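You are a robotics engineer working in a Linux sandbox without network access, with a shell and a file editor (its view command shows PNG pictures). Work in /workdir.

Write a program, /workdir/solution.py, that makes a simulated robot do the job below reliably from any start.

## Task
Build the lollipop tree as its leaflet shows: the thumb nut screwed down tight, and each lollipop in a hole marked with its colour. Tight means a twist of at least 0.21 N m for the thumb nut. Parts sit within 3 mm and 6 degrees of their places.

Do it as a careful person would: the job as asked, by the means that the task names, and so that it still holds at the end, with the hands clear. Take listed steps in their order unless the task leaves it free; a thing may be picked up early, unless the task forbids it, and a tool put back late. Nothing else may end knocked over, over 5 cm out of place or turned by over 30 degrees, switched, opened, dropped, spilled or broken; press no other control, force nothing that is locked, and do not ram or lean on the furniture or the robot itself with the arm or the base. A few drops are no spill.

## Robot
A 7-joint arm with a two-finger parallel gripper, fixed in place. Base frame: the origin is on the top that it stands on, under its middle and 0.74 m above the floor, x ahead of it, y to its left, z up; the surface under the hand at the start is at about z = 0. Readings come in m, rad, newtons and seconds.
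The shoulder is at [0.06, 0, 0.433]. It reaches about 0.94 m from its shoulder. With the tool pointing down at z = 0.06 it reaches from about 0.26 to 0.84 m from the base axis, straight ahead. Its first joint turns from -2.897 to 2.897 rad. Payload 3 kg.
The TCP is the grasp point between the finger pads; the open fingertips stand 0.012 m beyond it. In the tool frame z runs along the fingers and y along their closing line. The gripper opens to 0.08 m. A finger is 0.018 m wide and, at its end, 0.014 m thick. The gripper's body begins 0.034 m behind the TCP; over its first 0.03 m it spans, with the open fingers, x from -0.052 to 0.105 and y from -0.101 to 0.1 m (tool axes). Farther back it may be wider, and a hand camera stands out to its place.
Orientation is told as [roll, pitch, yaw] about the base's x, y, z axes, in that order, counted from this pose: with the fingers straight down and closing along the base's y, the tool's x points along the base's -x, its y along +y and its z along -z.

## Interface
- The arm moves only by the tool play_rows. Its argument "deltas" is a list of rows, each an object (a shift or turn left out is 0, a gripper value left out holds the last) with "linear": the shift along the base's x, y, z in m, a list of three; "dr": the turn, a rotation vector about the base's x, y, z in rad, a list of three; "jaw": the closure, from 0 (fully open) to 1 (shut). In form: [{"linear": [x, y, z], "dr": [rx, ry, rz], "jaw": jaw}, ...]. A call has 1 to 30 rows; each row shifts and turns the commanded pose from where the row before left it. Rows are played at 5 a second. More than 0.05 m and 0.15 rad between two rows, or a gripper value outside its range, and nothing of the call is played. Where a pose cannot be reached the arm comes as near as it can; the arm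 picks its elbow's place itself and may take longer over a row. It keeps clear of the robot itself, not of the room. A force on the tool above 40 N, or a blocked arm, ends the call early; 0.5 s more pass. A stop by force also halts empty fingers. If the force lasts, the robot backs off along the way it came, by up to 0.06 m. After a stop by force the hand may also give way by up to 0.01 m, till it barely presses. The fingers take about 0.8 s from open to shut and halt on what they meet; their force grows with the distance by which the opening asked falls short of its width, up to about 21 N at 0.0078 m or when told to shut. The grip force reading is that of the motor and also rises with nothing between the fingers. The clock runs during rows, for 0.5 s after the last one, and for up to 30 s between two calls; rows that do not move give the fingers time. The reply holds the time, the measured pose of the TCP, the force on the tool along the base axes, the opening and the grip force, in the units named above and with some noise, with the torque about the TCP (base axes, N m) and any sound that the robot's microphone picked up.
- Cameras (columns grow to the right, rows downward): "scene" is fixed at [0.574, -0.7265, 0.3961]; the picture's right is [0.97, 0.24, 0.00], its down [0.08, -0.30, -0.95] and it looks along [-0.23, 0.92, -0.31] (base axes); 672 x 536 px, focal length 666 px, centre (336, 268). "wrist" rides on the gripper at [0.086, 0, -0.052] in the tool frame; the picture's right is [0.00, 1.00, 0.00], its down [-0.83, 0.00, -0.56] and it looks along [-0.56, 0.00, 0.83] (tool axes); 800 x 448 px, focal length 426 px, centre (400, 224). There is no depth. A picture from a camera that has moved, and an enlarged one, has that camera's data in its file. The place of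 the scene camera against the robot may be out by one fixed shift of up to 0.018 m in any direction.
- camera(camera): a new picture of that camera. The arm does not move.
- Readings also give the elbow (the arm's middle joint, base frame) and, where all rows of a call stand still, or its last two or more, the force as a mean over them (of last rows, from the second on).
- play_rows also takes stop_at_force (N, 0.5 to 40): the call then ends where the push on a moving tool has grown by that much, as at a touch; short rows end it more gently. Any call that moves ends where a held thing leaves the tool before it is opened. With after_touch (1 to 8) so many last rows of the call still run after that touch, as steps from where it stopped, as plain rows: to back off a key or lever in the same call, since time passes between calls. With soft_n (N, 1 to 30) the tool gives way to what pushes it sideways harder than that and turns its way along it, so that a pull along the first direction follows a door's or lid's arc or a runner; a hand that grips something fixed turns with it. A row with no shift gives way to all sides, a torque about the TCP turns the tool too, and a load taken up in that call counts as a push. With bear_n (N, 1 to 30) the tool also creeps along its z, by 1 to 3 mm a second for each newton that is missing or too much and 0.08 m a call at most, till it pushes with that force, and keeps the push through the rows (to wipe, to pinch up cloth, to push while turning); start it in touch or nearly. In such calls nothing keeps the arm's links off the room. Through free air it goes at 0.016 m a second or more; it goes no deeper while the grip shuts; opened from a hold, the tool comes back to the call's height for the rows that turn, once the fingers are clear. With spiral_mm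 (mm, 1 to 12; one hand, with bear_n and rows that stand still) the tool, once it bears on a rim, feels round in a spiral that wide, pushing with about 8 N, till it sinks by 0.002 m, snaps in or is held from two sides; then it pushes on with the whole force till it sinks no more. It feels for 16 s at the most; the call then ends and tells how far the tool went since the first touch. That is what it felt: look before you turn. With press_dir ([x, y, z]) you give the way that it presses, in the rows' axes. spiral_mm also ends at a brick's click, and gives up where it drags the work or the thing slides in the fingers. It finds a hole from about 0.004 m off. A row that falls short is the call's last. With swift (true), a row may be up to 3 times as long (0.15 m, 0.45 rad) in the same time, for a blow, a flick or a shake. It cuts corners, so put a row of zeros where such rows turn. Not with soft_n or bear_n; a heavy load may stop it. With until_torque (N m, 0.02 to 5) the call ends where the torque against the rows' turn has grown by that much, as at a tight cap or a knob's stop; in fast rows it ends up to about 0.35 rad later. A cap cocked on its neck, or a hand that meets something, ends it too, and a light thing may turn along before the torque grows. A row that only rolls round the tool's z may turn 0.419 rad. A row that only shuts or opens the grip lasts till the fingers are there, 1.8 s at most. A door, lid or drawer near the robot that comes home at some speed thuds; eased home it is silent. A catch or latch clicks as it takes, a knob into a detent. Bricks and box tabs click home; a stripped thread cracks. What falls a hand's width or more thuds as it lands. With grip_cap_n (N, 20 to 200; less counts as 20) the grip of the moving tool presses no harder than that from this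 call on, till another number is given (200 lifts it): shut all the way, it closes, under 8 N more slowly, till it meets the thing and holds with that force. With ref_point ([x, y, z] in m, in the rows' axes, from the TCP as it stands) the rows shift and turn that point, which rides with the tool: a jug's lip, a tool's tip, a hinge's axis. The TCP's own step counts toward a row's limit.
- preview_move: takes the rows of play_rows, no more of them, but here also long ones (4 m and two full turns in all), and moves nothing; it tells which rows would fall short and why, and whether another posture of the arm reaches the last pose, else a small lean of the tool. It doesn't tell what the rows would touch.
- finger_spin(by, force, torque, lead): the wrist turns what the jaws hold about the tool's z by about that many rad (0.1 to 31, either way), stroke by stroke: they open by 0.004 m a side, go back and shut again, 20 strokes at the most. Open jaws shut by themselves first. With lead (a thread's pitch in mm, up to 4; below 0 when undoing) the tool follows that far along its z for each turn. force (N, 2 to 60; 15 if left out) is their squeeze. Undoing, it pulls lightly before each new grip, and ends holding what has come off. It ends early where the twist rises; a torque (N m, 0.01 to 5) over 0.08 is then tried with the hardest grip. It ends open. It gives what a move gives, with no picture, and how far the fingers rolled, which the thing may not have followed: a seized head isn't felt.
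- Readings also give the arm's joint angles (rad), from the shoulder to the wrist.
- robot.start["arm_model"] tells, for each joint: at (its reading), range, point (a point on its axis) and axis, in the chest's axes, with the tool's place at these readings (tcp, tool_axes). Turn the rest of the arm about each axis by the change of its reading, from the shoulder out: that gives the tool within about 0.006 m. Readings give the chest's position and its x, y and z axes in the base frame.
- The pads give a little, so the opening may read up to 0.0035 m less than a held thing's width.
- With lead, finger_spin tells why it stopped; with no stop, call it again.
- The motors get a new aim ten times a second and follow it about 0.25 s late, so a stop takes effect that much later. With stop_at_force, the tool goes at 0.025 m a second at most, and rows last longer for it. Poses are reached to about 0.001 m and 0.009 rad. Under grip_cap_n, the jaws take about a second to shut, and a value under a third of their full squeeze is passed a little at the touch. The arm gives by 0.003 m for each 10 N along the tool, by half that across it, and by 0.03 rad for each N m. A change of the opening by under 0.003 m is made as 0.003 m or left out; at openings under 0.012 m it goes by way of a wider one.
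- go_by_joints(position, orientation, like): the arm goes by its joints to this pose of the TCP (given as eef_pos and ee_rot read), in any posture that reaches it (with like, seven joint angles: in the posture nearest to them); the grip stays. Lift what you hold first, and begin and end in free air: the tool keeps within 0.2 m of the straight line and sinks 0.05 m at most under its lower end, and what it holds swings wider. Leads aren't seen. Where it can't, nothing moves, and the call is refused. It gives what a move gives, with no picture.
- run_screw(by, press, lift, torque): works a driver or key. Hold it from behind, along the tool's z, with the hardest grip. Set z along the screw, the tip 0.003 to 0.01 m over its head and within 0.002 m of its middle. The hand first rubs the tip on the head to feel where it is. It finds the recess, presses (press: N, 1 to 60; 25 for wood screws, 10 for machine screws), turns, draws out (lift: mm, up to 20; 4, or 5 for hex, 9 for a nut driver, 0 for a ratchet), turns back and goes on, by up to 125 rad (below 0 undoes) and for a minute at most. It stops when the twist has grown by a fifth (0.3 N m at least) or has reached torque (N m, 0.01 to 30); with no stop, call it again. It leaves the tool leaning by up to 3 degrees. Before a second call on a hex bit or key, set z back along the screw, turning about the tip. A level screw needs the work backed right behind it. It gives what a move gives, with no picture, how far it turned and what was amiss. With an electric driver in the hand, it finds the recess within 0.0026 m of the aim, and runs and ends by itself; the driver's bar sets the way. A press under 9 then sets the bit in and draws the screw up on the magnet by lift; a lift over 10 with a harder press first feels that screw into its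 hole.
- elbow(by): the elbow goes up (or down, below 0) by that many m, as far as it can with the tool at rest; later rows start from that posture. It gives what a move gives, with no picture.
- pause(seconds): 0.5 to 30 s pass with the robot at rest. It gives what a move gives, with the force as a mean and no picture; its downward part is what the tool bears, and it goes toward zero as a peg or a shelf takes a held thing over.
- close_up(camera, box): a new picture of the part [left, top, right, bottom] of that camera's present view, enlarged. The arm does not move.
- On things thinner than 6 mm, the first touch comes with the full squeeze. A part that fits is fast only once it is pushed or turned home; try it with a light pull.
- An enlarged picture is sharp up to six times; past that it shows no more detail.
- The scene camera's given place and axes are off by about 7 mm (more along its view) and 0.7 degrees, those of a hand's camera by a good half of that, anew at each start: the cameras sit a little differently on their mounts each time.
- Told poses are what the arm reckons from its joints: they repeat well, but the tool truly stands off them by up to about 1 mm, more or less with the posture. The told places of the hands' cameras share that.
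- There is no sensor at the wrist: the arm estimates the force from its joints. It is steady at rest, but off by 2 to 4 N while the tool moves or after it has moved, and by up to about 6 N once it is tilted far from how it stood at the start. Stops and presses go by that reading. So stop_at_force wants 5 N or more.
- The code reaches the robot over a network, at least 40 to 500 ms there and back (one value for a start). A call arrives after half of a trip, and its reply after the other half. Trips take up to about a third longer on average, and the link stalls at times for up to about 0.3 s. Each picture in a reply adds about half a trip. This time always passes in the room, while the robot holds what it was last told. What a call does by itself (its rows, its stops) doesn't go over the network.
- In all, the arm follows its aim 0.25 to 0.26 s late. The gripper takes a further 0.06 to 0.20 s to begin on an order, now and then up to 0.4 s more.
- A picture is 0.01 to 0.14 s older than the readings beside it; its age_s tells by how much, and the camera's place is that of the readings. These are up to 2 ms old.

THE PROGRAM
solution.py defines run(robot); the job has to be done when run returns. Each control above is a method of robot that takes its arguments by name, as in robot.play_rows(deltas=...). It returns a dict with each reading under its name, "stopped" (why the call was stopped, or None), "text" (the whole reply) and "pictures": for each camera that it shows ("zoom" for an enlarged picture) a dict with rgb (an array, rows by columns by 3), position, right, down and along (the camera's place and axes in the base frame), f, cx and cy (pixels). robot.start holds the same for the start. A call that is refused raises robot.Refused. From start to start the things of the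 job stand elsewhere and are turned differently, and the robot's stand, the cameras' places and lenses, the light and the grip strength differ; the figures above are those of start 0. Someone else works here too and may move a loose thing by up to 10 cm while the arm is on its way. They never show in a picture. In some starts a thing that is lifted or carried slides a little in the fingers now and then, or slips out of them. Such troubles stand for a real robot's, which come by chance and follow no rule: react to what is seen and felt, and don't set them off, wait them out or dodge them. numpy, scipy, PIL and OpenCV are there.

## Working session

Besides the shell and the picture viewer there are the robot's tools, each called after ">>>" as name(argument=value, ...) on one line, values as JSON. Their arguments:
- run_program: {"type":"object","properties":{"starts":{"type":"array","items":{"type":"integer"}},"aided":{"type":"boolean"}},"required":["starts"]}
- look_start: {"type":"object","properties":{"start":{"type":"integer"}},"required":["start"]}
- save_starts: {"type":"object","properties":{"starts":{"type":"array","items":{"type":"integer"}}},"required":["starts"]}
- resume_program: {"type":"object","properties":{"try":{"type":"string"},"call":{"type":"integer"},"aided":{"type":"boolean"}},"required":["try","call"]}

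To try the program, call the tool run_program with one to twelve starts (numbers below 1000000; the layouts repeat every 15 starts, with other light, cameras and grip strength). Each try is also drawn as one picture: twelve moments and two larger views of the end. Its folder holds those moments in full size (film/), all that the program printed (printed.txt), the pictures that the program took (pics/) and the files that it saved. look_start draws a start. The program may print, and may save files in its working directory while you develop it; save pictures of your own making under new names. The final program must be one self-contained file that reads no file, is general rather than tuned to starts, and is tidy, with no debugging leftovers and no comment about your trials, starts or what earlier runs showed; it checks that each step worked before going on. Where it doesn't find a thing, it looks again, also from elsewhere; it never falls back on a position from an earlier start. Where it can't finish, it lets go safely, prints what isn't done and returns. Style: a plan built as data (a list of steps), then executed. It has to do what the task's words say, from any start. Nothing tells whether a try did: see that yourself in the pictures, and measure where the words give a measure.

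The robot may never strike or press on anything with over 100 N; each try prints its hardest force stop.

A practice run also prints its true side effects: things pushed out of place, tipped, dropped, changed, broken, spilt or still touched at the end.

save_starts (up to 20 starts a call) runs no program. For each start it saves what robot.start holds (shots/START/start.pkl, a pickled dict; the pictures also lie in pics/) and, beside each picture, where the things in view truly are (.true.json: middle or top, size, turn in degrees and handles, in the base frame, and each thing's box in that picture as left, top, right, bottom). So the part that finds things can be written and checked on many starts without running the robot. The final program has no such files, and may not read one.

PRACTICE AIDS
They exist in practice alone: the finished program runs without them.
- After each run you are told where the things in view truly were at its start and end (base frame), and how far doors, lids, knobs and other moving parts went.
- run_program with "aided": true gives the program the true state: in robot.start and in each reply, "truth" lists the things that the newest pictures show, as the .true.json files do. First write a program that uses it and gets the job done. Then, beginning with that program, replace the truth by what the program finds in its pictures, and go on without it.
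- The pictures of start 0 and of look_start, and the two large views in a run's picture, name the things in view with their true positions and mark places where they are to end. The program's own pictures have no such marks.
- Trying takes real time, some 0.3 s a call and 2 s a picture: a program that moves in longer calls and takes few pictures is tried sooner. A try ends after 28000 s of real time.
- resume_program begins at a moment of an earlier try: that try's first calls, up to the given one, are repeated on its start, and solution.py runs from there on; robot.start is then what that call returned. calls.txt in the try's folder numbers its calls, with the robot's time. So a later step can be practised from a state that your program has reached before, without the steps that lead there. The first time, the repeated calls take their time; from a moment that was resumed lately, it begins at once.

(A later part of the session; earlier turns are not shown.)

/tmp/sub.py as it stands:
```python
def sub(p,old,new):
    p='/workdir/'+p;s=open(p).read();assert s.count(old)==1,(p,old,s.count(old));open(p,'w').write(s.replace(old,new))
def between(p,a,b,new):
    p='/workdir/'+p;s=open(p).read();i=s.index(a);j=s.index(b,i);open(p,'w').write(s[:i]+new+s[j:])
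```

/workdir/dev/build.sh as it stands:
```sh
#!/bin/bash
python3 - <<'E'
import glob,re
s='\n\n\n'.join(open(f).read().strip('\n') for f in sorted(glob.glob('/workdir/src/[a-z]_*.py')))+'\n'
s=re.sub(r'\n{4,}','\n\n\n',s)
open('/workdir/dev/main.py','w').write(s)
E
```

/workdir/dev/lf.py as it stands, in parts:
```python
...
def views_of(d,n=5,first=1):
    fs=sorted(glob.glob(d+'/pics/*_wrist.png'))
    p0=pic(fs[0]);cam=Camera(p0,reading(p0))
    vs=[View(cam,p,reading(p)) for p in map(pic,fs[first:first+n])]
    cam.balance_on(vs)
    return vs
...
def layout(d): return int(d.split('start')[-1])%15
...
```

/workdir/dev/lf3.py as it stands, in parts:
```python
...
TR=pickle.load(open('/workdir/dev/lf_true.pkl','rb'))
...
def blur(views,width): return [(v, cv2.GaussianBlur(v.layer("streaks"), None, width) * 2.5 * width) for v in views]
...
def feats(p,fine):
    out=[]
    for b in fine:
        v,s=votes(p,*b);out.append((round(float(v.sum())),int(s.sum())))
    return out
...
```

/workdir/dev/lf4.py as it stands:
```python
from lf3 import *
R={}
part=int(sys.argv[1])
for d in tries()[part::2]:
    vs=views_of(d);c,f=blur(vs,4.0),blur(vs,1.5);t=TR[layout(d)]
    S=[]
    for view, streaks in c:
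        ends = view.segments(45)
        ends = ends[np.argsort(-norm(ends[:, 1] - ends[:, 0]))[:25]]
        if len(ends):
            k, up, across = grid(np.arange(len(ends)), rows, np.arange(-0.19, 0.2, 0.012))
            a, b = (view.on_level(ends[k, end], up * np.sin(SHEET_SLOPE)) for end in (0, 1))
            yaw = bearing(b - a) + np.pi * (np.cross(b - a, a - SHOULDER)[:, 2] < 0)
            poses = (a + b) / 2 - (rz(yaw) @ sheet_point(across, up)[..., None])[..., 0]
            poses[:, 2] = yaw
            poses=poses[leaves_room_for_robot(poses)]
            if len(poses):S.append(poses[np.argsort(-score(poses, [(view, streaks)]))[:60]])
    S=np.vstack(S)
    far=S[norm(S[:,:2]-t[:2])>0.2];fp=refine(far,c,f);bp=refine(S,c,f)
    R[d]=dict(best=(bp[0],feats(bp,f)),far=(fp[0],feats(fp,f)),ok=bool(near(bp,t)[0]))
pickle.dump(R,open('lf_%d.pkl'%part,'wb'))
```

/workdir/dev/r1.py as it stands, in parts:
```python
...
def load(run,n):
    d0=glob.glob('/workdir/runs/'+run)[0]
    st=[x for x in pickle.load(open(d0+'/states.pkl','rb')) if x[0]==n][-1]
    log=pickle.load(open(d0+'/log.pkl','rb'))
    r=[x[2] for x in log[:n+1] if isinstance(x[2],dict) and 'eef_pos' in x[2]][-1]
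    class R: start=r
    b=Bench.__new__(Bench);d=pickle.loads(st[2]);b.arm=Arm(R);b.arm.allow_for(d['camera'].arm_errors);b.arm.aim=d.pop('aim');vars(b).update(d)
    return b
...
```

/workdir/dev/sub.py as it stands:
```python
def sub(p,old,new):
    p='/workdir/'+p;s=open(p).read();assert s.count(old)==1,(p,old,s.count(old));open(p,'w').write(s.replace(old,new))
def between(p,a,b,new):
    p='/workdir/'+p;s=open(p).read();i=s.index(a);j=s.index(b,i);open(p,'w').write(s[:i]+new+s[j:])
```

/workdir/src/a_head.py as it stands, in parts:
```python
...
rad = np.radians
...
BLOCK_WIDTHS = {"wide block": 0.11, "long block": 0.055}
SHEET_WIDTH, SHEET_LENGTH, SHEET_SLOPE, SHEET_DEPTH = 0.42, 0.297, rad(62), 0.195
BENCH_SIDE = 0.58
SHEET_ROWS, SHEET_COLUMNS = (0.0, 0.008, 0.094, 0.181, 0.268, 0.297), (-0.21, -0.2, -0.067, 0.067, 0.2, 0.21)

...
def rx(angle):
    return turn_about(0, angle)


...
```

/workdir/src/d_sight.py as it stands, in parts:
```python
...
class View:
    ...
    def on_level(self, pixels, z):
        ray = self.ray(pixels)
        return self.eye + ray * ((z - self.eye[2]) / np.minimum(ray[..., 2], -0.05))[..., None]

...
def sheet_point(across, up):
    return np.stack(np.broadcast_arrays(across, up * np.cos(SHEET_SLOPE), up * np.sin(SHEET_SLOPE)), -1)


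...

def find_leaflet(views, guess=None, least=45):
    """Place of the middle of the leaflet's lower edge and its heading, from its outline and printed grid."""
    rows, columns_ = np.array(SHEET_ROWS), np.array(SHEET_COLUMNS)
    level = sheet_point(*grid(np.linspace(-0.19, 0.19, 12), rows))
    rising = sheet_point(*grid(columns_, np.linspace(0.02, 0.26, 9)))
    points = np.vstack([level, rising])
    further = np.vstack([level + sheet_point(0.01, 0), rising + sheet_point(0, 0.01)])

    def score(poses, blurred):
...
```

```bash
cd /workdir; cat src/g_bench.py
```

```text
# ---------------------------------------------------------------- the bench: what is known, and looking again

BUSY_SPACE = Shape([span((-2, 2), (-2, 2), (0, 0.2))])
OVERVIEW = ((-0.3, -0.36), (-0.3, -0.06), (0.03, -0.1), (0.36, -0.06), (0.36, -0.36), (0.03, -0.36))
INVENTORY = {"foot": 1, "nut": 1, "red": 4, "yellow": 4, "green": 4, **dict.fromkeys([*TIERS, *BLOCK_WIDTHS], 1)}


def camera_axes(azimuth, tilt, roll):
    """Axes of a camera that looks down, leaning by tilt so that it looks toward azimuth."""
    return rz(azimuth) @ ry(-tilt) @ rz(roll - azimuth) @ DOWN


class Bench:
    """The things on the table and in the hand, as last seen."""

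    def __init__(self, robot):
        self.arm = Arm(robot)
        self.camera = Camera(robot.start["pictures"]["wrist"], self.arm.reading)
        self.first_bearing = bearing(self.arm.place - SHOULDER)
        self.leaflet, self.things, self.surveys = None, [], 0
        self.held, self.holds = None, None  # the thing in the hand, in the tool's frame, and the kind of its hold
        self.way_out = None  # the places by which the hand gets clear from where it is
        self.setbacks = []  # the visits that did not work out
        self.vacated = []  # the places from which things had to be shifted
        self.cleared_at = self.handy_at = None  # where the foot stood when it had room round it, and was within reach
        self.known = self.checked = self.post_measured = self.screwed_down = self.nut_tight = False

    def named(self, name):
        return [thing for thing in self.things if thing.name == name]

    def find(self, name):
        if not self.named(name):
            raise Trouble(f"the {name} was not found")
        return self.named(name)[0]

    def room(self, *without):
        fixtures = leaflet_shape(*self.leaflet) if self.leaflet else Shape()
        return sum((thing.shape() for thing in self.things if thing not in without), fixtures)

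    def on_post(self, thing):
        return any(norm((thing.place - foot.place)[:2]) < 0.006 for foot in self.named("foot"))

    def mounted(self, name):
        return any(self.on_post(tier) and abs(tier.place[2] - tier.kind.seat) < 0.003 for tier in self.named(name))

    def holes(self, colour):
        return [(tier, k) for name in TIERS if self.mounted(name) for tier in self.named(name)
                for k, (mark, _) in enumerate(tier.holes()) if mark == colour]

    def planted(self, colour):
        """For each hole of the colour, the lollipop that stands in it, or None."""
        return [next((lollipop for lollipop in self.named(colour) if seated_in(tier.holes()[k][1], lollipop)), None)
                for tier, k in self.holes(colour)]

    def in_blocks(self):
        """The lollipops that stand in a block, each with its block."""
        return {lollipop: block for lollipop, block in product(self.things, self.things)
                if isinstance(lollipop, Lollipop) and isinstance(block, Block) and lollipop.upright
                and block.shape().solid_distance(lollipop.shank) < 0}

    def loose(self, *colours):
        return [lollipop for colour in colours for lollipop in self.named(colour)
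                if lollipop not in [*self.planted(colour), *self.in_blocks()]]

    def route(self, goal):
        """Postures on the way to a goal; as far as the ends allow, it keeps out of where things could be moved to."""
        arm, room, ends = self.arm, self.room(), np.array([self.arm.q, goal])
        load = None if self.held is None else self.held.shape().balls
        berths = [BUSY_SPACE] + [thing.shape().widened(margin) for thing in self.things
                                 if isinstance(thing, (Foot, Tier)) for margin in (0.1, 0.05)]
        berths = [berth for berth in berths if clearance(berth, ends, arm.gap, load).min() > 0.005]
        return ((berths and find_route(sum(berths, room), *ends, arm.gap, load))
                or need(find_route(room, *ends, arm.gap, load), "get there"))

    def travel(self, goal):
        """Goes to a posture, and plans anew where the arm takes another posture than the planned one on the way."""
        route, plans = self.route(goal), 1
        while route:
            q = route.pop(0)
            self.arm.go(self.arm.q, q)
            if route and plans < 4 and np.abs(self.arm.q - q).max() > 0.4:
                route, plans = self.route(goal), plans + 1

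    def picture(self):
        picture = self.arm.call("camera", camera="wrist")["pictures"]["wrist"]
        return View(self.camera, picture, self.arm.reading)

    def zoom(self, view, points):
        """An enlarged picture of the part of the present view that holds the points."""
        pixels = view.project(points)
        half = np.maximum((np.ptp(pixels, axis=0) / view.size).max() / 2, 1 / 12).clip(0, 0.5) * view.size
        middle = np.clip((pixels.min(0) + pixels.max(0)) / 2, half, view.size - half)
        box = [int(v) for v in np.concatenate([middle - half, middle + half])]
        picture = self.arm.call("close_up", camera="wrist", box=box)["pictures"]["zoom"]
        return View(self.camera, picture, view.reading)

    def look_at(self, target, distance, azimuth, tilt, roll, cost):
        """Takes a picture of the target from the handiest of the given sides, with the hand above everything."""
        room, axes = self.room() + BUSY_SPACE, camera_axes(azimuth, tilt, roll)
        places, tools = self.camera.hand_poses(target - np.reshape(distance, (-1, 1)) * axes[..., 2], axes)
        free = hand_clearance((room + OWN_BODY).around(target, 0.7, 0.1), places, tools, self.arm.gap) > 0.015
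        order = np.argsort(np.where(free, cost, np.inf))[:min(200, free.sum())]
        q, effort = best_postures(room, places[order], tools[order], self.arm.q)
        for k in np.argsort(effort + cost[order])[:min(4, np.isfinite(effort).sum())]:
            with suppress(NoWay):
                self.travel(q[k])
                return self.picture()
        raise NoWay("there is no free place to look from")

    def swing(self, out, reach, height):
        """Feels its way round the robot to a bearing, high over the table, and backs off if it touches anything."""
        arm = self.arm
        start, axes = bearing(arm.place - SHOULDER), rz(bearing(-arm.axes[:, 0])) @ DOWN
        for turn in np.linspace(0, out - start, int(abs(out - start) / 0.3) + 2):
            before, place = arm.aim, at_height(SHOULDER + reach * heading(start + turn), height)
            if arm.move(place, rz(turn) @ axes, stop_at_force=15):
                arm.move(*before)
                return

    def look_around(self):
        """Finds the leaflet by turning the hand on the spot; as it tells where the walls are, checks it head-on."""
        arm, views = self.arm, []
        for out, reach, height in ((self.first_bearing, 0.4, 0.46), (0.0, 0.36, 0.56)):
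            self.swing(out, reach, height)
            for wrist in (1.9, 0.63, -0.63, -1.9, -3.14):
                arm.go(arm.q, np.append(arm.q[:6], wrist))
                views.append(self.picture())
            self.camera.balance_on(views)
            with suppress(Trouble):
                place, _ = find_leaflet(views, least=30)
                arm.go(arm.q, np.append(arm.q[:6], 0.0))
                self.swing(bearing(place - SHOULDER), 0.38, 0.46)
                views.append(self.picture())
                self.leaflet = find_leaflet(views[-1:], find_leaflet(views))
                return views
        raise Trouble("the leaflet was not found")

    def overview(self, slant):
        """Pictures that cover the table in front of the leaflet, from straight above or slanting toward the robot."""
        place, yaw = self.leaflet
        azimuth, tilt, roll = grid(spins(45), rad([0, 10, 20, 30, 40]), yaw + spins(30))
        azimuth, tilt, roll = (a[(tilt > 0) | (azimuth == 0)] for a in (azimuth, tilt, roll))
        views, spots = [], [place + rz(yaw) @ (across, ahead, 0) for across, ahead in OVERVIEW]
        nearest = np.argmin(norm(np.array(spots) - self.arm.place)) if self.surveys else 0
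        treetop = [foot.place + 0.1 * UP for foot in self.named("foot") if self.screwed_down]
        for target in spots[nearest:] + spots[:nearest] + treetop:
            sight = camera_axes(azimuth, tilt, roll)[..., 2]
            wanted = np.sin(slant) * heading(bearing(-target) + self.surveys % 3 - 1) - np.cos(slant) * UP
            hidden = STAND.hides(target - 0.44 * sight, target)
            cost = 2 * norm(sight - wanted) + 0.6 * np.abs(np.cos(roll - yaw)) + hidden
            with suppress(NoWay):
                views.append(self.look_at(target, 0.44, azimuth, tilt, roll, cost))
        return views

    def survey(self):
        """Finds all things afresh; while any is missing, looks from other sides too."""
        views = [] if self.surveys else self.look_around()
        for slant in rad([0, 35]):
            views += self.overview(slant)
            if not views:
                raise Trouble("the bench could not be looked at")
            if not self.surveys:
                self.leaflet = calibrate_on_bench(self.camera, views, self.leaflet)
                self.arm.allow_for(self.camera.arm_errors)
            self.surveys += 1
            self.things = find_things(views, self.leaflet, self.screwed_down)
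            if all(len(self.named(name)) == count for name, count in INVENTORY.items()):
                return

    def look_closely(self, thing, target, radius):
        """Enlarged pictures of the thing's surroundings from three sides."""
        azimuth, tilt, roll = grid(spins(30), rad([20, 35]), spins(30))
        eyes = target - 0.39 * camera_axes(azimuth, tilt, roll)[..., 2]
        cost, views = 5.0 * (self.room(thing) + STAND).hides(eyes, target) - 4 * tilt, []
        for side in bearing(target) + rad([-120, 0, 120]):
            with suppress(NoWay):
                view = self.look_at(target, 0.39, azimuth, tilt, roll, cost + 1.5 * np.abs(wrap(azimuth - side)))
                views.append(self.zoom(view, target + circle(radius)))
        return views

    def inspect_nut(self, nut):
        """Notes how the loose nut lies."""
        if views := self.look_closely(nut, nut.middle, 0.03):
            seen = find_lean(views, nut)
            nut.place, nut.axes = seen.place, seen.axes

    def look_again(self, thing, view, freedoms=None, reaches=NEAR):
        """The thing as the view shows it now; as it was where the view cannot tell."""
        room = self.room(thing).around(thing.place, 0.4) + STAND
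        close = isinstance(thing, Lollipop) and view.depth(thing.place) < 0.25
        model = thing.taken_as(WholeLollipop) if close else thing
        sidelong = close and thing.upright and view.eye[2] < thing.place[2] + 0.06
        freedoms = freedoms or (FREE if sidelong else model.slides)
        fitted = fit(model, [view], freedoms, reaches, (0.004, 0.06))
        found, due = support(fitted, view, room)
        if isinstance(thing, Tier) and found > 0.2 * due:
            fitted = fit(fitted.taken_as(GlossyTier), [view], freedoms, FINE, (0.002, 0.03))
            found, due = support(fitted, view, room)
        if due < 16:
            return thing
        if found < 0.5 * due:
            raise Trouble(f"the {thing.title} is not where it was")
        return fitted.taken_as(type(thing))

    def move_tree(self, tier, moved):
        """Moves the whole tree along with one of its tiers."""
        turn = rz(moved.yaw - tier.yaw)
        offset = at_height(moved.place - turn @ tier.place, 0)
        near = [thing for thing in self.things if norm((thing.place - tier.place)[:2]) < 0.095]
        for thing in self.named("foot") + [thing for thing in near if thing.place[2] > 0.03]:
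            thing.place, thing.axes = offset + turn @ thing.place, turn @ thing.axes

    def follow_tree(self, tier, view):
        """Measures a mounted tier, and with it the whole tree."""
        fitted = self.look_again(tier, view, UPRIGHT, WIDE[1:])
        if abs(fitted.place[2] - tier.kind.seat) > 0.004:
            raise Trouble(f"the {tier.name} is not in its seat")
        self.move_tree(tier, fitted)
        return fitted
```

```bash
cd /workdir; grep -n "leaflet" src/*.py | grep -v "^src/g_bench\|^src/d_sight"; sed -n 1,75p src/f_find.py; grep -n "def calibrate_on_bench" -A60 src/*.py | head -100; cat dev/lf3.py
```

```text
src/f_find.py:16:    def __init__(self, views, leaflet, fixtures):
src/f_find.py:17:        self.views, (self.origin, self.yaw), self.maps = views, leaflet, {}
src/f_find.py:265:def find_things(views, leaflet, screwed_down):
src/f_find.py:267:    room = leaflet_shape(*leaflet) + STAND
src/f_find.py:268:    top = TopView(views, leaflet, room)
src/f_find.py:286:def calibrate_on_bench(camera, views, leaflet):
src/f_find.py:290:        room = leaflet_shape(*leaflet) + STAND
src/f_find.py:291:        top = TopView(views, leaflet, room)
src/f_find.py:298:        leaflet = find_leaflet(views, leaflet)
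src/f_find.py:299:    return leaflet
src/h_plan.py:258:    place, yaw = bench.leaflet
src/h_plan.py:259:    tall = sum(map(grown_tree, bench.named("foot")), leaflet_shape(place, yaw) + STAND)
src/h_plan.py:373:    room = sum((part.shape() for part in (foot, *tiers)), leaflet_shape(*bench.leaflet))
src/h_plan.py:383:    """The foot slid clear of the robot's stand and the leaflet, if some hole is hard to reach where it is."""
src/h_plan.py:391:    from_stand, from_leaflet = (shape.solid_distance(paths[-1] + 0.08 * UP)
src/h_plan.py:392:                                for shape in (STAND, leaflet_shape(*bench.leaflet)))
src/h_plan.py:394:    cramped = (np.maximum(0, 0.3 - from_stand) ** 2 + 2 * np.maximum(0, 0.21 - from_leaflet) ** 2


# ---------------------------------------------------------------- finding things

CELL, CLEAR_STICK = 0.003, 0.9
LEVELS = np.array([0, FOOT_THICKNESS, DISC_THICKNESS, BLOCK_HEIGHT,
                   *(kind.seat + DISC_THICKNESS for kind in TIERS.values())])  # on which the nut can lie
RESTING_LEANS = 0, 50, 90, 134, 180  # of the nut, in degrees
STATIONS = np.concatenate([[0.017, 0.022], np.linspace(0.031, STICK_REACH - 0.0015, 12),
                           STICK_REACH + np.array([0.003, 0.006])])


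class TopView:
    """The bench as seen from above, put together from several views."""

    def __init__(self, views, leaflet, fixtures):
        self.views, (self.origin, self.yaw), self.maps = views, leaflet, {}
        across, ahead = np.meshgrid(np.arange(-BENCH_SIDE, BENCH_SIDE, CELL), np.arange(-0.68, SHEET_DEPTH, CELL))
        self.cells = self.origin + np.stack([across, ahead, 0 * ahead], -1) @ rz(self.yaw).T
        coarse, self.weights = self.cells[::8, ::8] + 0.02 * UP, []
        for view in views:
            clear = np.float32(~fixtures.hides(view.eye, coarse)) * (0.4 / norm(coarse - view.eye)) ** 3
            self.weights.append(cv2.resize(clear, self.cells.shape[1::-1]) * view.shows(self.cells))

    def map(self, colour, z):
        """From 1 where all views show the colour at that height to -1 where none does; 0 where unseen."""
        if (colour, z) not in self.maps:
            votes = sum(weight * (2 * view.at(colour, view.project(self.cells + z * UP)) - 1)
                        for view, weight in zip(self.views, self.weights))
            self.maps[colour, z] = np.float32(votes / (sum(self.weights) + 0.03))
        return self.maps[colour, z]

    def match(self, patterns, z, size, angles):
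        """The best place and axes for patterns (colour, signed distance from its patches), and its score."""
        span_ = CELL * np.arange(-int(size / CELL), int(size / CELL) + 1)
        points, best = np.stack(np.meshgrid(span_, span_, [0]), -1)[:, :, 0], (-1,)
        for angle in angles:
            total = 0
            for colour, distance in patterns:
                gaps = distance(points @ rz(angle))
                inside, border = gaps < -0.001, (gaps > 0.002) & (gaps < 0.008)
                kernel = np.float32(inside / inside.sum() - border / border.sum())
                total = total + cv2.filter2D(self.map(colour, z), -1, kernel, borderType=cv2.BORDER_CONSTANT)
            cell = np.unravel_index(total.argmax(), total.shape)
            if total[cell] / 2 / len(patterns) > best[0]:
                best = total[cell] / 2 / len(patterns), self.cells[cell], rz(self.yaw + angle)
        return best


def find_foot(top):
    score, place, axes = top.match([("orange", lambda p: norm(p) - FOOT_RADIUS)], 0.012, FOOT_RADIUS + 0.01, [0.0])
    return fit(Foot("foot", place, axes), top.views, FLAT, WIDE) if score > 0.4 else None


def find_tier(top, name, screwed_down=False):
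    """A tier by its marks: on the table, in its seat, or else caught on the post or on something low."""
    kind = TIERS[name]

    def marks(colour):
        middles = kind.ring * heading(np.array([angle for c, angle in kind.marks if c == colour]))
        return colour, lambda p: np.abs(norm(p[..., None, :] - middles).min(-1) - 0.007) - 0.004

    patterns, angles = [marks(c) for c in sorted(dict(kind.marks))], np.arange(0, np.pi / 2, 0.004 / kind.ring)
    searches = ((0, kind.seat), 0.3), ((0, 0.013, BLOCK_HEIGHT, 0.055, kind.seat, POST_SHOULDER), 0.15)
    for heights, least in [((kind.seat,), 0.1)] if screwed_down else searches:
        matches = [(*top.match(patterns, z + DISC_THICKNESS, kind.ring + 0.02, angles), z) for z in heights]
        for score, place, axes, z in sorted(matches, key=lambda match: -match[0]):
            if score > least:
                tier = Tier(name, place + z * UP, axes)
                if not screwed_down:
                    tier = fit(tier, top.views, ANYHOW, WIDE[1:], (0.01, 0.1))
                if z in (0, kind.seat) and abs(tier.place[2] - z) < 0.003 and tier.axes[2, 2] > np.cos(rad(3)):
                    tier = fit(Tier(name, at_height(tier.place, z), rz(tier.yaw)), top.views, FLAT_TURNING)
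                if confirmed(tier, top.views, share=0.3):
                    return tier
src/f_find.py:286:def calibrate_on_bench(camera, views, leaflet):
src/f_find.py-287-    """Calibrates the camera, first roughly on the big things and then on the marks and the heads."""
src/f_find.py-288-    camera.seat_on(views)
src/f_find.py-289-    for finely in (False, True):
src/f_find.py-290-        room = leaflet_shape(*leaflet) + STAND
src/f_find.py-291-        top = TopView(views, leaflet, room)
src/f_find.py-292-        things = [t for t in (find_foot(top), *(find_block(top, name) for name in BLOCK_WIDTHS)) if t]
src/f_find.py-293-        if finely:
src/f_find.py-294-            tiers = [t for t in (find_tier(top, name) for name in TIERS) if t]
src/f_find.py-295-            things = tiers + find_heads(views, sum((thing.shape() for thing in things + tiers), room))
src/f_find.py-296-        calibrate(camera, [(t, FREE if t.place[2] > 0.02 else t.slides) for t in things], views,
src/f_find.py-297-                  (0.003, 0.002, 0.0015) if finely else (0.02, 0.012, 0.006, 0.003))
src/f_find.py-298-        leaflet = find_leaflet(views, leaflet)
src/f_find.py-299-    return leaflet
src/f_find.py-300-
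src/f_find.py-301-
src/f_find.py-302-def find_post(view, foot):
src/f_find.py-303-    """The square post, from an enlarged picture from above."""
src/f_find.py-304-    posts = [fit(Post("post", foot.place, rz(yaw)), [view], FLAT_TURNING, (0.003, 0.0015, 0.0007, 0.0004))
src/f_find.py-305-             for yaw in rad([0, 22.5, 45, 67.5])]
src/f_find.py-306-    post = max(posts, key=lambda p: support(p, view, reach=0.0003)[0])
src/f_find.py-307-    found, due = support(post, view, reach=0.0003)
src/f_find.py-308-    if found < max(20, 0.6 * due):
src/f_find.py-309-        raise Trouble("the post's square is not clear")
src/f_find.py-310-    return post
src/f_find.py-311-
src/f_find.py-312-
src/f_find.py-313-def held_stick_votes(view, tones, lollipop, sticks):
src/f_find.py-314-    """For each direction, how well a near view shows the two sides of a stick that ends where it should."""
src/f_find.py-315-    stations = np.concatenate([np.linspace(0.034, STICK_REACH - 0.005, 14),
src/f_find.py-316-                               STICK_REACH + 0.001 * np.array([-3.1, -2.3, -1.5, -0.7, 0.0, 1.1, 1.7, 2.4])])
src/f_find.py-317-    points = lollipop.place + stations[:, None] * sticks[:, None]
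src/f_find.py-318-    pixels = view.project(points)
src/f_find.py-319-    side = sideways(pixels) * view.focal / view.depth(points)[..., None]
src/f_find.py-320-    left, a, middle, b, right = (lookup(tones, pixels + d * side) for d in (-0.0028, -0.001, 0, 0.001, 0.0028))
src/f_find.py-321-    sides = (np.tanh(norm(left - a) / 0.12) + np.tanh(norm(right - b) / 0.12)) / 2
src/f_find.py-322-    core = (a + 2 * middle + b) / 4
src/f_find.py-323-    ridge, steps = norm(core - left) + norm(core - right) - norm(left - right), norm(np.diff(core, axis=1))
src/f_find.py-324-    inside, beyond = ridge[:, 15:19].min(1), ridge[:, 19:].mean(1)
src/f_find.py-325-    ending = (inside - beyond) / (inside + 2 * beyond + 0.04)
src/f_find.py-326-    evenness = (steps[:, 18] - steps[:, 10:17].max(1)) / (steps[:, 10:19].max(1) + 0.04)
src/f_find.py-327-    return sides[:, :18].mean(1) + 0.35 * ending + 0.25 * evenness
src/f_find.py-328-
src/f_find.py-329-
src/f_find.py-330-def find_held_lollipop(views, held):
src/f_find.py-331-    """The lollipop between the fingers, measured afresh as far as the views show it; poses are in the tool's frame."""
src/f_find.py-332-    view, (place, axes) = views[-1], views[-1].hand
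src/f_find.py-333-    expected = found = held.moved(place, axes).taken_as(WrappedHead)
src/f_find.py-334-    across = unit(np.cross(expected.place - view.eye, axes[:, 1]))
src/f_find.py-335-    pitch, skew = grid(rad(np.arange(-30, 31, 0.75)), rad(np.arange(-14, 14.1, 0.5)))
src/f_find.py-336-
src/f_find.py-337-    def votes(sticks):
src/f_find.py-338-        return np.mean([held_stick_votes(view, other.layer("tone"), head, sticks) for other in views], 0)
src/f_find.py-339-
src/f_find.py-340-    def score(sticks):
src/f_find.py-341-        moved = norm(view.ray(view.project(head.place + STICK_REACH * sticks)) - unit(expected.tip - view.eye))
src/f_find.py-342-        return votes(sticks) + 0.12 * np.exp(-(moved / 0.006) ** 2) - 0.8 * norm(sticks - expected.stick)
src/f_find.py-343-
src/f_find.py-344-    for _ in range(2):
src/f_find.py-345-        head = expected.pointing(found.stick)
src/f_find.py-346-        slide = max(np.arange(-0.012, 0.0121, 0.001),
from lf import *
TR=pickle.load(open('/workdir/dev/lf_true.pkl','rb'))
rows, columns_ = np.array(SHEET_ROWS), np.array(SHEET_COLUMNS)
level = sheet_point(*grid(np.linspace(-0.19, 0.19, 12), rows))
rising = sheet_point(*grid(columns_, np.linspace(0.02, 0.26, 9)))
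points = np.vstack([level, rising])
further = np.vstack([level + sheet_point(0.01, 0), rising + sheet_point(0, 0.01)])
def votes(poses,view,streaks):
    places, axes = poses * (1, 1, 0), rz(poses[:, 2])
    P=carried(places, axes, points);pixels = view.project(P)
    angle = 2 * bearing(view.project(carried(places, axes, further)) - pixels)
    found = lookup(streaks, pixels)
    return np.tanh(found[..., 0] * np.cos(angle) + found[..., 1] * np.sin(angle)),view.shows(P)
def score(poses,bl): return sum(votes(poses,*b)[0].sum(1) for b in bl)
def blur(views,width): return [(v, cv2.GaussianBlur(v.layer("streaks"), None, width) * 2.5 * width) for v in views]
def starts(coarse):
    S=[]
    for view, streaks in coarse:
        ends = view.segments(45)
        ends = ends[np.argsort(-norm(ends[:, 1] - ends[:, 0]))[:25]]
        if len(ends):
            k, up, across = grid(np.arange(len(ends)), rows, np.arange(-0.19, 0.2, 0.012))
            a, b = (view.on_level(ends[k, end], up * np.sin(SHEET_SLOPE)) for end in (0, 1))
            yaw = bearing(b - a) + np.pi * (np.cross(b - a, a - SHOULDER)[:, 2] < 0)
            poses = (a + b) / 2 - (rz(yaw) @ sheet_point(across, up)[..., None])[..., 0]
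            poses[:, 2] = yaw
            S.append(poses[np.argsort(-score(poses, [(view, streaks)]))[:60]])
    return np.vstack(S)
steps = np.column_stack(grid(*[(-1, 0, 1)] * 3)) * (1, 1, 4)
def refine(poses,coarse,fine):
    for keep, size, blurred in ((12, 0.004, coarse), (4, 0.002, coarse), (2, 0.001, fine), (1, 0.0004, fine)):
        poses = poses[np.argsort(-score(poses, blurred))[:keep]]
        for _ in range(5):
            trials = poses[:, None] + size * steps
            best = score(trials.reshape(-1, 3), blurred).reshape(len(poses), -1).argmax(1)
            poses = trials[np.arange(len(poses)), best]
    return poses
def feats(p,fine):
    out=[]
    for b in fine:
        v,s=votes(p,*b);out.append((round(float(v.sum())),int(s.sum())))
    return out
def near(P,t): return (norm(P[:,:2]-t[:2])<0.04)&(np.abs(wrap(P[:,2]-t[2]))<0.15)
if __name__=='__main__':
    R={}
    part=int(sys.argv[1]);seen=set()
    for d in tries()[part::2]:
        vs=views_of(d);c,f=blur(vs,4.0),blur(vs,1.5);S=starts(c);t=TR[layout(d)]
        tp=refine(t+np.column_stack(grid(*[(-1,0,1)]*3))*(0.006,0.006,0.02),c,f)
        far=S[norm(S[:,:2]-t[:2])>0.2];fp=refine(far,c,f) if len(far) else tp*0
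        mid=S[(norm(S[:,:2]-t[:2])<=0.2)&~near(S,t)];mp=refine(mid,c,f) if len(mid) else tp*0
        R[d]=dict(true=(tp[0],feats(tp,f)),far=(fp[0],feats(fp,f)),mid=(mp[0],feats(mp,f)),ncand=int(near(S,t).sum()))
    pickle.dump(R,open('lf_%d.pkl'%part,'wb'))
```

```bash
cd /workdir/dev; cat > hs.py <<'E'
from lf import *
import lf3
for d in sorted(glob.glob('/workdir/runs/062_start*')):
    vs=views_of(d,6)
    g=find_leaflet(vs)
    p=find_leaflet(vs[-1:],g,least=0)
    print(d[-8:],p,lf3.feats(np.array([[*p[0][:2],p[1]]]),lf3.blur(vs[-1:],1.5)),lf3.TR[layout(d)])
E
python3 hs.py
python3 - <<'E'
from sub import *
sub('src/a_head.py','SHEET_WIDTH, SHEET_LENGTH, SHEET_SLOPE, SHEET_DEPTH = 0.42, 0.297, rad(62), 0.195\n','SHEET_WIDTH, SHEET_LENGTH, SHEET_SLOPE, SHEET_DEPTH, SHEET_LEDGE = 0.42, 0.3, rad(60), 0.197, 0.003\n')
sub('src/a_head.py','(0.0, 0.008, 0.094, 0.181, 0.268, 0.297), (-0.21, -0.2, -0.067, 0.067, 0.2, 0.21)','(0.0, 0.008, 0.095, 0.183, 0.271, 0.3), (-0.21, -0.2, -0.067, 0.067, 0.2, 0.21)')
sub('src/d_sight.py','up * np.cos(SHEET_SLOPE), up * np.sin(SHEET_SLOPE)), -1)','up * np.cos(SHEET_SLOPE), SHEET_LEDGE + up * np.sin(SHEET_SLOPE)), -1)')
sub('src/d_sight.py','''    further = np.vstack([level + sheet_point(0.01, 0), rising + sheet_point(0, 0.01)])
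''','''    further = np.vstack([level + (0.01, 0, 0), rising + rx(SHEET_SLOPE) @ (0, 0.01, 0)])
''')
sub('src/d_sight.py','view.on_level(ends[k, end], up * np.sin(SHEET_SLOPE))','view.on_level(ends[k, end], sheet_point(across, up)[:, 2])')
E
./build.sh; sed -i 's/^further = .*/further = np.vstack([level + (0.01, 0, 0), rising + rx(SHEET_SLOPE) @ (0, 0.01, 0)])/' lf3.py; sed -i 's/up \* np.sin(SHEET_SLOPE))/sheet_point(across, up)[:, 2])/' lf3.py lf4.py; python3 hs.py; python3 lint.py
```

```text
start121 (array([ 0.484, -0.256,  0.   ]), np.float64(-1.5723089962499655)) [(44, 126)] [ 0.476 -0.249 -1.559]
start134 (array([ 0.612, -0.146,  0.   ]), np.float64(-2.3629660179380503)) [(55, 121)] [ 0.605 -0.145 -2.363]
start168 (array([0.565, 0.178, 0.   ]), np.float64(5.494186445718634)) [(61, 124)] [ 0.566  0.178 -0.779]
start173 (array([0.557, 0.177, 0.   ]), np.float64(-0.7806676818965267)) [(60, 124)] [ 0.563  0.179 -0.786]
_start71 (array([ 0.528, -0.268,  0.   ]), np.float64(-1.5706057871346077)) [(50, 124)] [ 0.528 -0.271 -1.568]
start121 (array([ 0.478, -0.258,  0.   ]), np.float64(4.720998845531109)) [(56, 126)] [ 0.476 -0.249 -1.559]
start134 (array([ 0.61 , -0.144,  0.   ]), np.float64(-2.3621658232966207)) [(69, 120)] [ 0.605 -0.145 -2.363]
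start168 (array([0.564, 0.177, 0.   ]), np.float64(5.502186445718631)) [(75, 124)] [ 0.566  0.178 -0.779]
start173 (array([0.553, 0.175, 0.   ]), np.float64(-0.791867681896527)) [(82, 124)] [ 0.563  0.179 -0.786]
_start71 (array([ 0.526, -0.267,  0.   ]), np.float64(4.712054630622568)) [(63, 123)] [ 0.528 -0.271 -1.568]
unused tops ['run']
dups []
shadow move ['shift']
shadow shifted ['shift']
unused local patches ['view']
unused local patches ['view']
unused local patches ['view']
unused local patches ['view']
unused local patches ['view']
undefined []
```

```bash
cd /workdir/dev; nproc; (timeout 560 python3 lf4.py 0 & timeout 560 python3 lf4.py 1; wait); python3 - <<'E'
import pickle,numpy as np
R={**pickle.load(open('lf_0.pkl','rb')),**pickle.load(open('lf_1.pkl','rb'))}
print(len(R),sum(r['ok'] for r in R.values()))
print('best total',sorted(sum(a for a,b in r['best'][1]) for r in R.values())[:20])
print('far total',sorted(sum(a for a,b in r['far'][1]) for r in R.values())[-20:])
print('far single',sorted(max(a for a,b in r['far'][1]) for r in R.values())[-20:])
for d,r in R.items():
    if not r['ok']: print(d,r)
E
```

```text
2
131 130
best total [21, 44, 47, 48, 50, 53, 54, 55, 56, 58, 61, 66, 67, 68, 71, 73, 73, 74, 74, 75]
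far total [59, 60, 60, 60, 60, 60, 60, 61, 62, 63, 66, 68, 68, 69, 70, 71, 71, 72, 72, 77]
far single [27, 27, 27, 27, 27, 28, 28, 28, 28, 28, 28, 28, 28, 29, 30, 30, 31, 31, 32, 32]
/workdir/runs/005_start8 {'best': (array([ 0.4060546 ,  0.18893035, -0.78398694]), [(0, 0), (6, 35), (5, 41), (3, 31), (7, 37)]), 'far': (array([ 0.26592496,  0.31970898, -0.75225088]), [(0, 0), (2, 23), (3, 39), (4, 30), (5, 43)]), 'ok': False}
```

```bash
cd /workdir/dev; python3 - <<'E'
from sub import *
sub('src/d_sight.py','def find_leaflet(views, guess=None, least=45):','def find_leaflet(views, guess=None, least=42):')
E
./build.sh; cd ..; cp dev/main.py solution.py; awk 'length>120' solution.py; python3 -c "import solution"; wc -l solution.py; cat dev/final/chk.py
```

```text
2746 solution.py
import numpy as np,sys
for line in open('ends.txt'):
    s,f,L,S,ls=line.strip().split('|')
    L=np.array(L.split(','),float);S=np.array(S.split(','),float)
    out=[];used=set()
    for e in ls.split(';'):
        c,p=e.split(' ');p=np.array(p.split(','),float)
        T,R,a0={'r':(L,RL,0),'y':(L,RL,45),'g':(S,RS,45)}[c] if 0 else {'r':(L,float(sys.argv[1]),0),'y':(L,float(sys.argv[1]),45),'g':(S,float(sys.argv[2]),45)}[c]
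        a=np.radians(T[2]+a0+90*np.arange(4));h=T[:2]+R*np.c_[np.cos(a),np.sin(a)]
        d=np.linalg.norm(h-p,axis=1);used.add((c,d.argmin()));out.append(d.min()*1000)
    print(s,len(used),'holes; offsets mm',np.round(out,1),'max',round(max(out),1))
```

>>> run_program(starts=[173,174,175,176,177,178])

```text
start 173: the program ran to its end; ended at 1183 s after 545 calls; force stops 0; side effects: none; picture: runs/063_start173/film.png
truly, at the start (base frame, m): lollipop tree foot middle [0.408, -0.03, 0.079], turned -49.0 degrees; large tier middle [0.257, 0.131, 0.03], turned -58.0 degrees; small tier middle [0.483, -0.198, 0.025], turned 135.0 degrees; red lollipop middle [0.525, 0.054, 0.008], turned 112.0 degrees; yellow lollipop middle [0.151, 0.36, 0.008], turned 96.0 degrees; red lollipop middle [0.332, -0.173, 0.008], turned -117.0 degrees; yellow lollipop middle [0.523, 0.107, 0.008], turned -7.0 degrees; red lollipop middle [0.394, 0.412, 0.008], turned 154.0 degrees; yellow lollipop middle [0.829, -0.08, 0.008], turned 1.0 degrees; red lollipop middle [0.208, 0.307, 0.008], turned 75.0 degrees; yellow lollipop middle [0.693, -0.003, 0.008], turned 35.0 degrees; green lollipop middle [0.615, 0.048, 0.008], turned 92.0 degrees; green lollipop middle [0.763, -0.244, 0.009], turned -127.0 degrees; green lollipop middle [0.557, -0.141, 0.009], turned -62.0 degrees; green lollipop middle [0.478, 0.184, 0.009], turned 40.0 degrees; thumb nut middle [0.548, -0.367, 0.013], turned 77.0 degrees
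truly, at the end (base frame, m): lollipop tree foot middle [0.407, -0.031, 0.079], turned -51.0 degrees; large tier middle [0.407, -0.031, 0.065], turned -51.0 degrees; small tier middle [0.407, -0.03, 0.12], turned 129.0 degrees; red lollipop middle [0.358, 0.031, 0.085], turned 93.0 degrees; yellow lollipop middle [0.328, -0.022, 0.085], turned -149.0 degrees; red lollipop middle [0.347, -0.081, 0.085], turned -97.0 degrees; yellow lollipop middle [0.398, -0.109, 0.085], turned -90.0 degrees; red lollipop middle [0.469, 0.018, 0.085], turned 30.0 degrees; yellow lollipop middle [0.485, -0.039, 0.085], turned -31.0 degrees; red lollipop middle [0.457, -0.09, 0.085], turned -37.0 degrees; yellow lollipop middle [0.417, 0.047, 0.085], turned 38.0 degrees; green lollipop middle [0.447, -0.035, 0.145], turned -30.0 degrees; green lollipop middle [0.412, 0.01, 0.145], turned 59.0 degrees; green lollipop middle [0.37, -0.027, 0.145], turned -118.0 degrees; green lollipop middle [0.406, -0.069, 0.145], turned -100.0 degrees; thumb nut middle [0.407, -0.031, 0.158], turned 139.0 degrees
room round the foot: the green lollipop is not where it was; looking again
The tree is built.

start 174: the program ran to its end; ended at 1140 s after 559 calls; force stops 0; side effects: none; picture: runs/063_start174/film.png
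truly, at the start (base frame, m): lollipop tree foot middle [0.303, -0.22, 0.079], turned 82.0 degrees; large tier middle [0.25, -0.03, 0.03], turned -91.0 degrees; small tier middle [0.113, -0.38, 0.025], turned 77.0 degrees; red lollipop middle [0.363, -0.65, 0.008], turned -84.0 degrees; yellow lollipop middle [0.476, 0.135, 0.008], turned 55.0 degrees; red lollipop middle [0.491, -0.396, 0.009], turned -50.0 degrees; yellow lollipop middle [0.479, -0.22, 0.008], turned -36.0 degrees; red lollipop middle [0.094, -0.248, 0.008], turned -175.0 degrees; yellow lollipop middle [0.198, -0.185, 0.008], turned -107.0 degrees; red lollipop middle [0.35, 0.12, 0.009], turned -136.0 degrees; yellow lollipop middle [0.412, -0.323, 0.008], turned -95.0 degrees; green lollipop middle [0.492, -0.451, 0.047], turned -25.0 degrees; green lollipop middle [0.224, -0.585, 0.009], turned -95.0 degrees; green lollipop middle [0.241, -0.332, 0.008], turned -48.0 degrees; green lollipop middle [0.408, -0.264, 0.008], turned -70.0 degrees; thumb nut middle [0.098, -0.524, 0.013], turned -156.0 degrees
truly, at the end (base frame, m): lollipop tree foot middle [0.345, -0.263, 0.079], turned 81.0 degrees; large tier middle [0.345, -0.263, 0.065], turned 171.0 degrees; small tier middle [0.345, -0.263, 0.12], turned 81.0 degrees; red lollipop middle [0.422, -0.276, 0.085], turned -30.0 degrees; yellow lollipop middle [0.39, -0.327, 0.085], turned -68.0 degrees; red lollipop middle [0.354, -0.188, 0.085], turned 45.0 degrees; yellow lollipop middle [0.282, -0.31, 0.085], turned -105.0 degrees; red lollipop middle [0.267, -0.252, 0.085], turned -165.0 degrees; yellow lollipop middle [0.301, -0.202, 0.085], turned 151.0 degrees; red lollipop middle [0.333, -0.338, 0.085], turned 101.0 degrees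; yellow lollipop middle [0.408, -0.216, 0.085], turned 81.0 degrees; green lollipop middle [0.369, -0.296, 0.145], turned -135.0 degrees; green lollipop middle [0.378, -0.24, 0.145], turned 0.0 degrees; green lollipop middle [0.325, -0.233, 0.145], turned -104.0 degrees; green lollipop middle [0.314, -0.287, 0.145], turned -90.0 degrees; thumb nut middle [0.345, -0.263, 0.158], turned 41.0 degrees
room round the foot: there is no way to get there; looking again
red lollipop 3 in its hole: the red lollipop is not where it was; looking again
The tree is built.

start 175: the program ran to its end; ended at 1099 s after 544 calls; force stops 0; side effects: none; picture: runs/063_start175/film.png
truly, at the start (base frame, m): lollipop tree foot middle [0.421, 0.016, 0.079], turned -48.0 degrees; large tier middle [0.234, 0.145, 0.03], turned -40.0 degrees; small tier middle [0.265, -0.109, 0.025], turned 34.0 degrees; red lollipop middle [0.705, -0.033, 0.008], turned -49.0 degrees; yellow lollipop middle [0.155, 0.302, 0.008], turned -112.0 degrees; red lollipop middle [0.431, -0.321, 0.008], turned -53.0 degrees; yellow lollipop middle [0.795, -0.073, 0.008], turned -176.0 degrees; red lollipop middle [0.495, -0.1, 0.008], turned -56.0 degrees; yellow lollipop middle [0.747, -0.118, 0.008], turned -138.0 degrees; red lollipop middle [0.268, 0.404, 0.008], turned 163.0 degrees; yellow lollipop middle [0.736, -0.274, 0.008], turned 34.0 degrees; green lollipop middle [0.543, -0.267, 0.009], turned -60.0 degrees; green lollipop middle [0.488, 0.154, 0.009], turned 146.0 degrees; green lollipop middle [0.442, -0.204, 0.009], turned -120.0 degrees; green lollipop middle [0.551, 0.074, 0.009], turned -122.0 degrees; thumb nut middle [0.636, 0.045, 0.013], turned 34.0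 degrees
truly, at the end (base frame, m): lollipop tree foot middle [0.44, 0.016, 0.079], turned -49.0 degrees; large tier middle [0.44, 0.016, 0.065], turned -140.0 degrees; small tier middle [0.441, 0.016, 0.12], turned 41.0 degrees; red lollipop middle [0.501, 0.065, 0.085], turned 30.0 degrees; yellow lollipop middle [0.364, 0.025, 0.085], turned 178.0 degrees; red lollipop middle [0.382, -0.034, 0.085], turned -97.0 degrees; yellow lollipop middle [0.52, 0.01, 0.085], turned -7.0 degrees; red lollipop middle [0.391, 0.074, 0.085], turned 97.0 degrees; yellow lollipop middle [0.435, -0.063, 0.085], turned -105.0 degrees; red lollipop middle [0.492, -0.044, 0.085], turned -52.0 degrees; yellow lollipop middle [0.445, 0.094, 0.085], turned 90.0 degrees; green lollipop middle [0.481, 0.013, 0.145], turned -16.0 degrees; green lollipop middle [0.446, 0.054, 0.145], turned 53.0 degrees; green lollipop middle [0.404, 0.017, 0.145], turned -22.0 degrees; green lollipop middle [0.44, -0.024, 0.145], turned 145.0 degrees; thumb nut middle [0.44, 0.016, 0.158], turned 74.0 degrees
room round the foot: the green lollipop is not where it was; looking again
The tree is built.

start 176: the program ran to its end; ended at 1151 s after 582 calls; force stops 0; side effects: none; picture: runs/063_start176/film.png
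truly, at the start (base frame, m): lollipop tree foot middle [0.289, -0.264, 0.079], turned -79.0 degrees; large tier middle [0.293, -0.036, 0.03], turned -80.0 degrees; small tier middle [0.114, -0.422, 0.025], turned -131.0 degrees; red lollipop middle [0.133, -0.582, 0.009], turned 141.0 degrees; yellow lollipop middle [0.527, 0.096, 0.008], turned 128.0 degrees; red lollipop middle [0.267, -0.397, 0.008], turned -86.0 degrees; yellow lollipop middle [0.535, -0.543, 0.008], turned -72.0 degrees; red lollipop middle [0.412, -0.27, 0.008], turned -18.0 degrees; yellow lollipop middle [0.465, -0.403, 0.008], turned -56.0 degrees; red lollipop middle [0.547, -0.004, 0.008], turned -49.0 degrees; yellow lollipop middle [0.245, -0.475, 0.008], turned -114.0 degrees; green lollipop middle [0.255, -0.668, 0.008], turned -130.0 degrees; green lollipop middle [0.317, -0.504, 0.031], turned -70.0 degrees; green lollipop middle [0.435, -0.63, 0.009], turned 46.0 degrees; green lollipop middle [0.467, -0.24, 0.009], turned 106.0 degrees; thumb nut middle [0.108, -0.307, 0.013], turned -142.0 degrees
truly, at the end (base frame, m): lollipop tree foot middle [0.328, -0.332, 0.079], turned -84.0 degrees; large tier middle [0.329, -0.333, 0.065], turned -174.0 degrees; small tier middle [0.328, -0.333, 0.12], turned -84.0 degrees; red lollipop middle [0.337, -0.412, 0.085], turned 61.0 degrees; yellow lollipop middle [0.391, -0.382, 0.085], turned -62.0 degrees; red lollipop middle [0.321, -0.254, 0.085], turned 60.0 degrees; yellow lollipop middle [0.279, -0.39, 0.085], turned -128.0 degrees; red lollipop middle [0.25, -0.341, 0.085], turned -17.0 degrees; yellow lollipop middle [0.377, -0.273, 0.085], turned 45.0 degrees; red lollipop middle [0.404, -0.323, 0.085], turned 45.0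 degrees; yellow lollipop middle [0.266, -0.284, 0.085], turned 150.0 degrees; green lollipop middle [0.355, -0.304, 0.145], turned -9.0 degrees; green lollipop middle [0.301, -0.309, 0.145], turned 37.0 degrees; green lollipop middle [0.356, -0.358, 0.145], turned -8.0 degrees; green lollipop middle [0.302, -0.363, 0.145], turned -45.0 degrees; thumb nut middle [0.328, -0.332, 0.158], turned -128.0 degrees
room round the foot: the red lollipop is not where it was; looking again
red lollipop 1 in its hole: the red lollipop is not where it was; looking again
The tree is built.

start 177: the program ran to its end; ended at 1359 s after 695 calls; force stops 0; side effects: none; picture: runs/063_start177/film.png
truly, at the start (base frame, m): lollipop tree foot middle [0.292, -0.161, 0.079], turned -95.0 degrees; large tier middle [0.247, 0.035, 0.03], turned -94.0 degrees; small tier middle [0.112, -0.295, 0.025], turned 31.0 degrees; red lollipop middle [0.188, -0.542, 0.008], turned -92.0 degrees; yellow lollipop middle [0.491, 0.063, 0.008], turned 152.0 degrees; red lollipop middle [0.27, -0.307, 0.008], turned -31.0 degrees; yellow lollipop middle [0.491, -0.314, 0.008], turned -29.0 degrees; red lollipop middle [0.452, -0.083, 0.008], turned 144.0 degrees; yellow lollipop middle [0.425, -0.288, 0.008], turned -105.0 degrees; red lollipop middle [0.486, -0.184, 0.008], turned -66.0 degrees; yellow lollipop middle [0.449, -0.337, 0.008], turned 29.0 degrees; green lollipop middle [0.169, -0.431, 0.008], turned -165.0 degrees; green lollipop middle [0.477, -0.13, 0.008], turned 19.0 degrees; green lollipop middle [0.41, -0.179, 0.008], turned 37.0 degrees; green lollipop middle [0.383, 0.217, 0.009], turned -142.0 degrees; thumb nut middle [0.482, -0.472,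 0.013], turned -169.0 degrees
truly, at the end (base frame, m): lollipop tree foot middle [0.37, -0.221, 0.079], turned -95.0 degrees; large tier middle [0.37, -0.222, 0.065], turned 175.0 degrees; small tier middle [0.369, -0.222, 0.12], turned -5.0 degrees; red lollipop middle [0.378, -0.143, 0.085], turned 75.0 degrees; yellow lollipop middle [0.431, -0.173, 0.085], turned 75.0 degrees; red lollipop middle [0.449, -0.23, 0.085], turned -45.0 degrees; yellow lollipop middle [0.311, -0.27, 0.085], turned -140.0 degrees; red lollipop middle [0.365, -0.297, 0.085], turned -121.0 degrees; yellow lollipop middle [0.322, -0.164, 0.085], turned 138.0 degrees; red lollipop middle [0.291, -0.215, 0.085], turned -150.0 degrees; yellow lollipop middle [0.422, -0.281, 0.085], turned -82.0 degrees; green lollipop middle [0.396, -0.252, 0.145], turned -53.0 degrees; green lollipop middle [0.347, -0.194, 0.145], turned -33.0 degrees; green lollipop middle [0.34, -0.248, 0.145], turned -119.0 degrees; green lollipop middle [0.398, -0.196, 0.145], turned 36.0 degrees; thumb nut middle [0.37, -0.221, 0.158], turned -116.0 degrees
room round the foot: the hand met something on its way in; looking again
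room round the foot: the hand met something on its way in; looking again
room round the foot: there is no way to take the yellow lollipop; looking again
room round the foot: there is no way to take the yellow lollipop; looking again
The tree is built.

start 178: the program ran to its end; ended at 1355 s after 596 calls; force stops 0; side effects: none; picture: runs/063_start178/film.png
truly, at the start (base frame, m): lollipop tree foot middle [0.414, 0.032, 0.079], turned -45.0 degrees; large tier middle [0.251, 0.139, 0.03], turned -43.0 degrees; small tier middle [0.585, -0.312, 0.025], turned 66.0 degrees; red lollipop middle [0.585, 0.059, 0.008], turned -46.0 degrees; yellow lollipop middle [0.438, 0.249, 0.008], turned 8.0 degrees; red lollipop middle [0.775, -0.012, 0.008], turned -17.0 degrees; yellow lollipop middle [0.528, 0.135, 0.008], turned 58.0 degrees; red lollipop middle [0.208, 0.413, 0.008], turned -152.0 degrees; yellow lollipop middle [0.655, -0.221, 0.008], turned 68.0 degrees; red lollipop middle [0.336, 0.387, 0.008], turned 93.0 degrees; yellow lollipop middle [0.476, -0.114, 0.008], turned 26.0 degrees; green lollipop middle [0.513, -0.088, 0.008], turned -109.0 degrees; green lollipop middle [0.469, -0.267, 0.009], turned 15.0 degrees; green lollipop middle [0.37, -0.146, 0.008], turned 88.0 degrees; green lollipop middle [0.47, 0.173, 0.008], turned -15.0 degrees; thumb nut middle [0.237, -0.157, 0.013], turned -157.0 degrees
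truly, at the end (base frame, m): lollipop tree foot middle [0.446, 0.012, 0.079], turned -49.0 degrees; large tier middle [0.447, 0.012, 0.065], turned -139.0 degrees; small tier middle [0.446, 0.012, 0.12], turned 131.0 degrees; red lollipop middle [0.398, 0.071, 0.085], turned 120.0 degrees; yellow lollipop middle [0.525, 0.005, 0.085], turned -7.0 degrees; red lollipop middle [0.504, 0.06, 0.085], turned 37.0 degrees; yellow lollipop middle [0.368, 0.018, 0.085], turned 135.0 degrees; red lollipop middle [0.39, -0.038, 0.085], turned -144.0 degrees; yellow lollipop middle [0.454, 0.087, 0.085], turned 53.0 degrees; red lollipop middle [0.498, -0.046, 0.085], turned -75.0 degrees; yellow lollipop middle [0.441, -0.068, 0.085], turned -127.0 degrees; green lollipop middle [0.408, 0.014, 0.145], turned 128.0 degrees; green lollipop middle [0.484, 0.01, 0.145], turned -177.0 degrees; green lollipop middle [0.45, 0.052, 0.145], turned 60.0 degrees; green lollipop middle [0.443, -0.026, 0.145], turned 69.0 degrees; thumb nut middle [0.446, 0.012, 0.158], turned 143.0 degrees
room round the foot: the green lollipop is not where it was; looking again
room round the foot: the green lollipop is not where it was; looking again
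green lollipop 4 in its hole: the green lollipop is not where it was; looking again
The tree is built.
```

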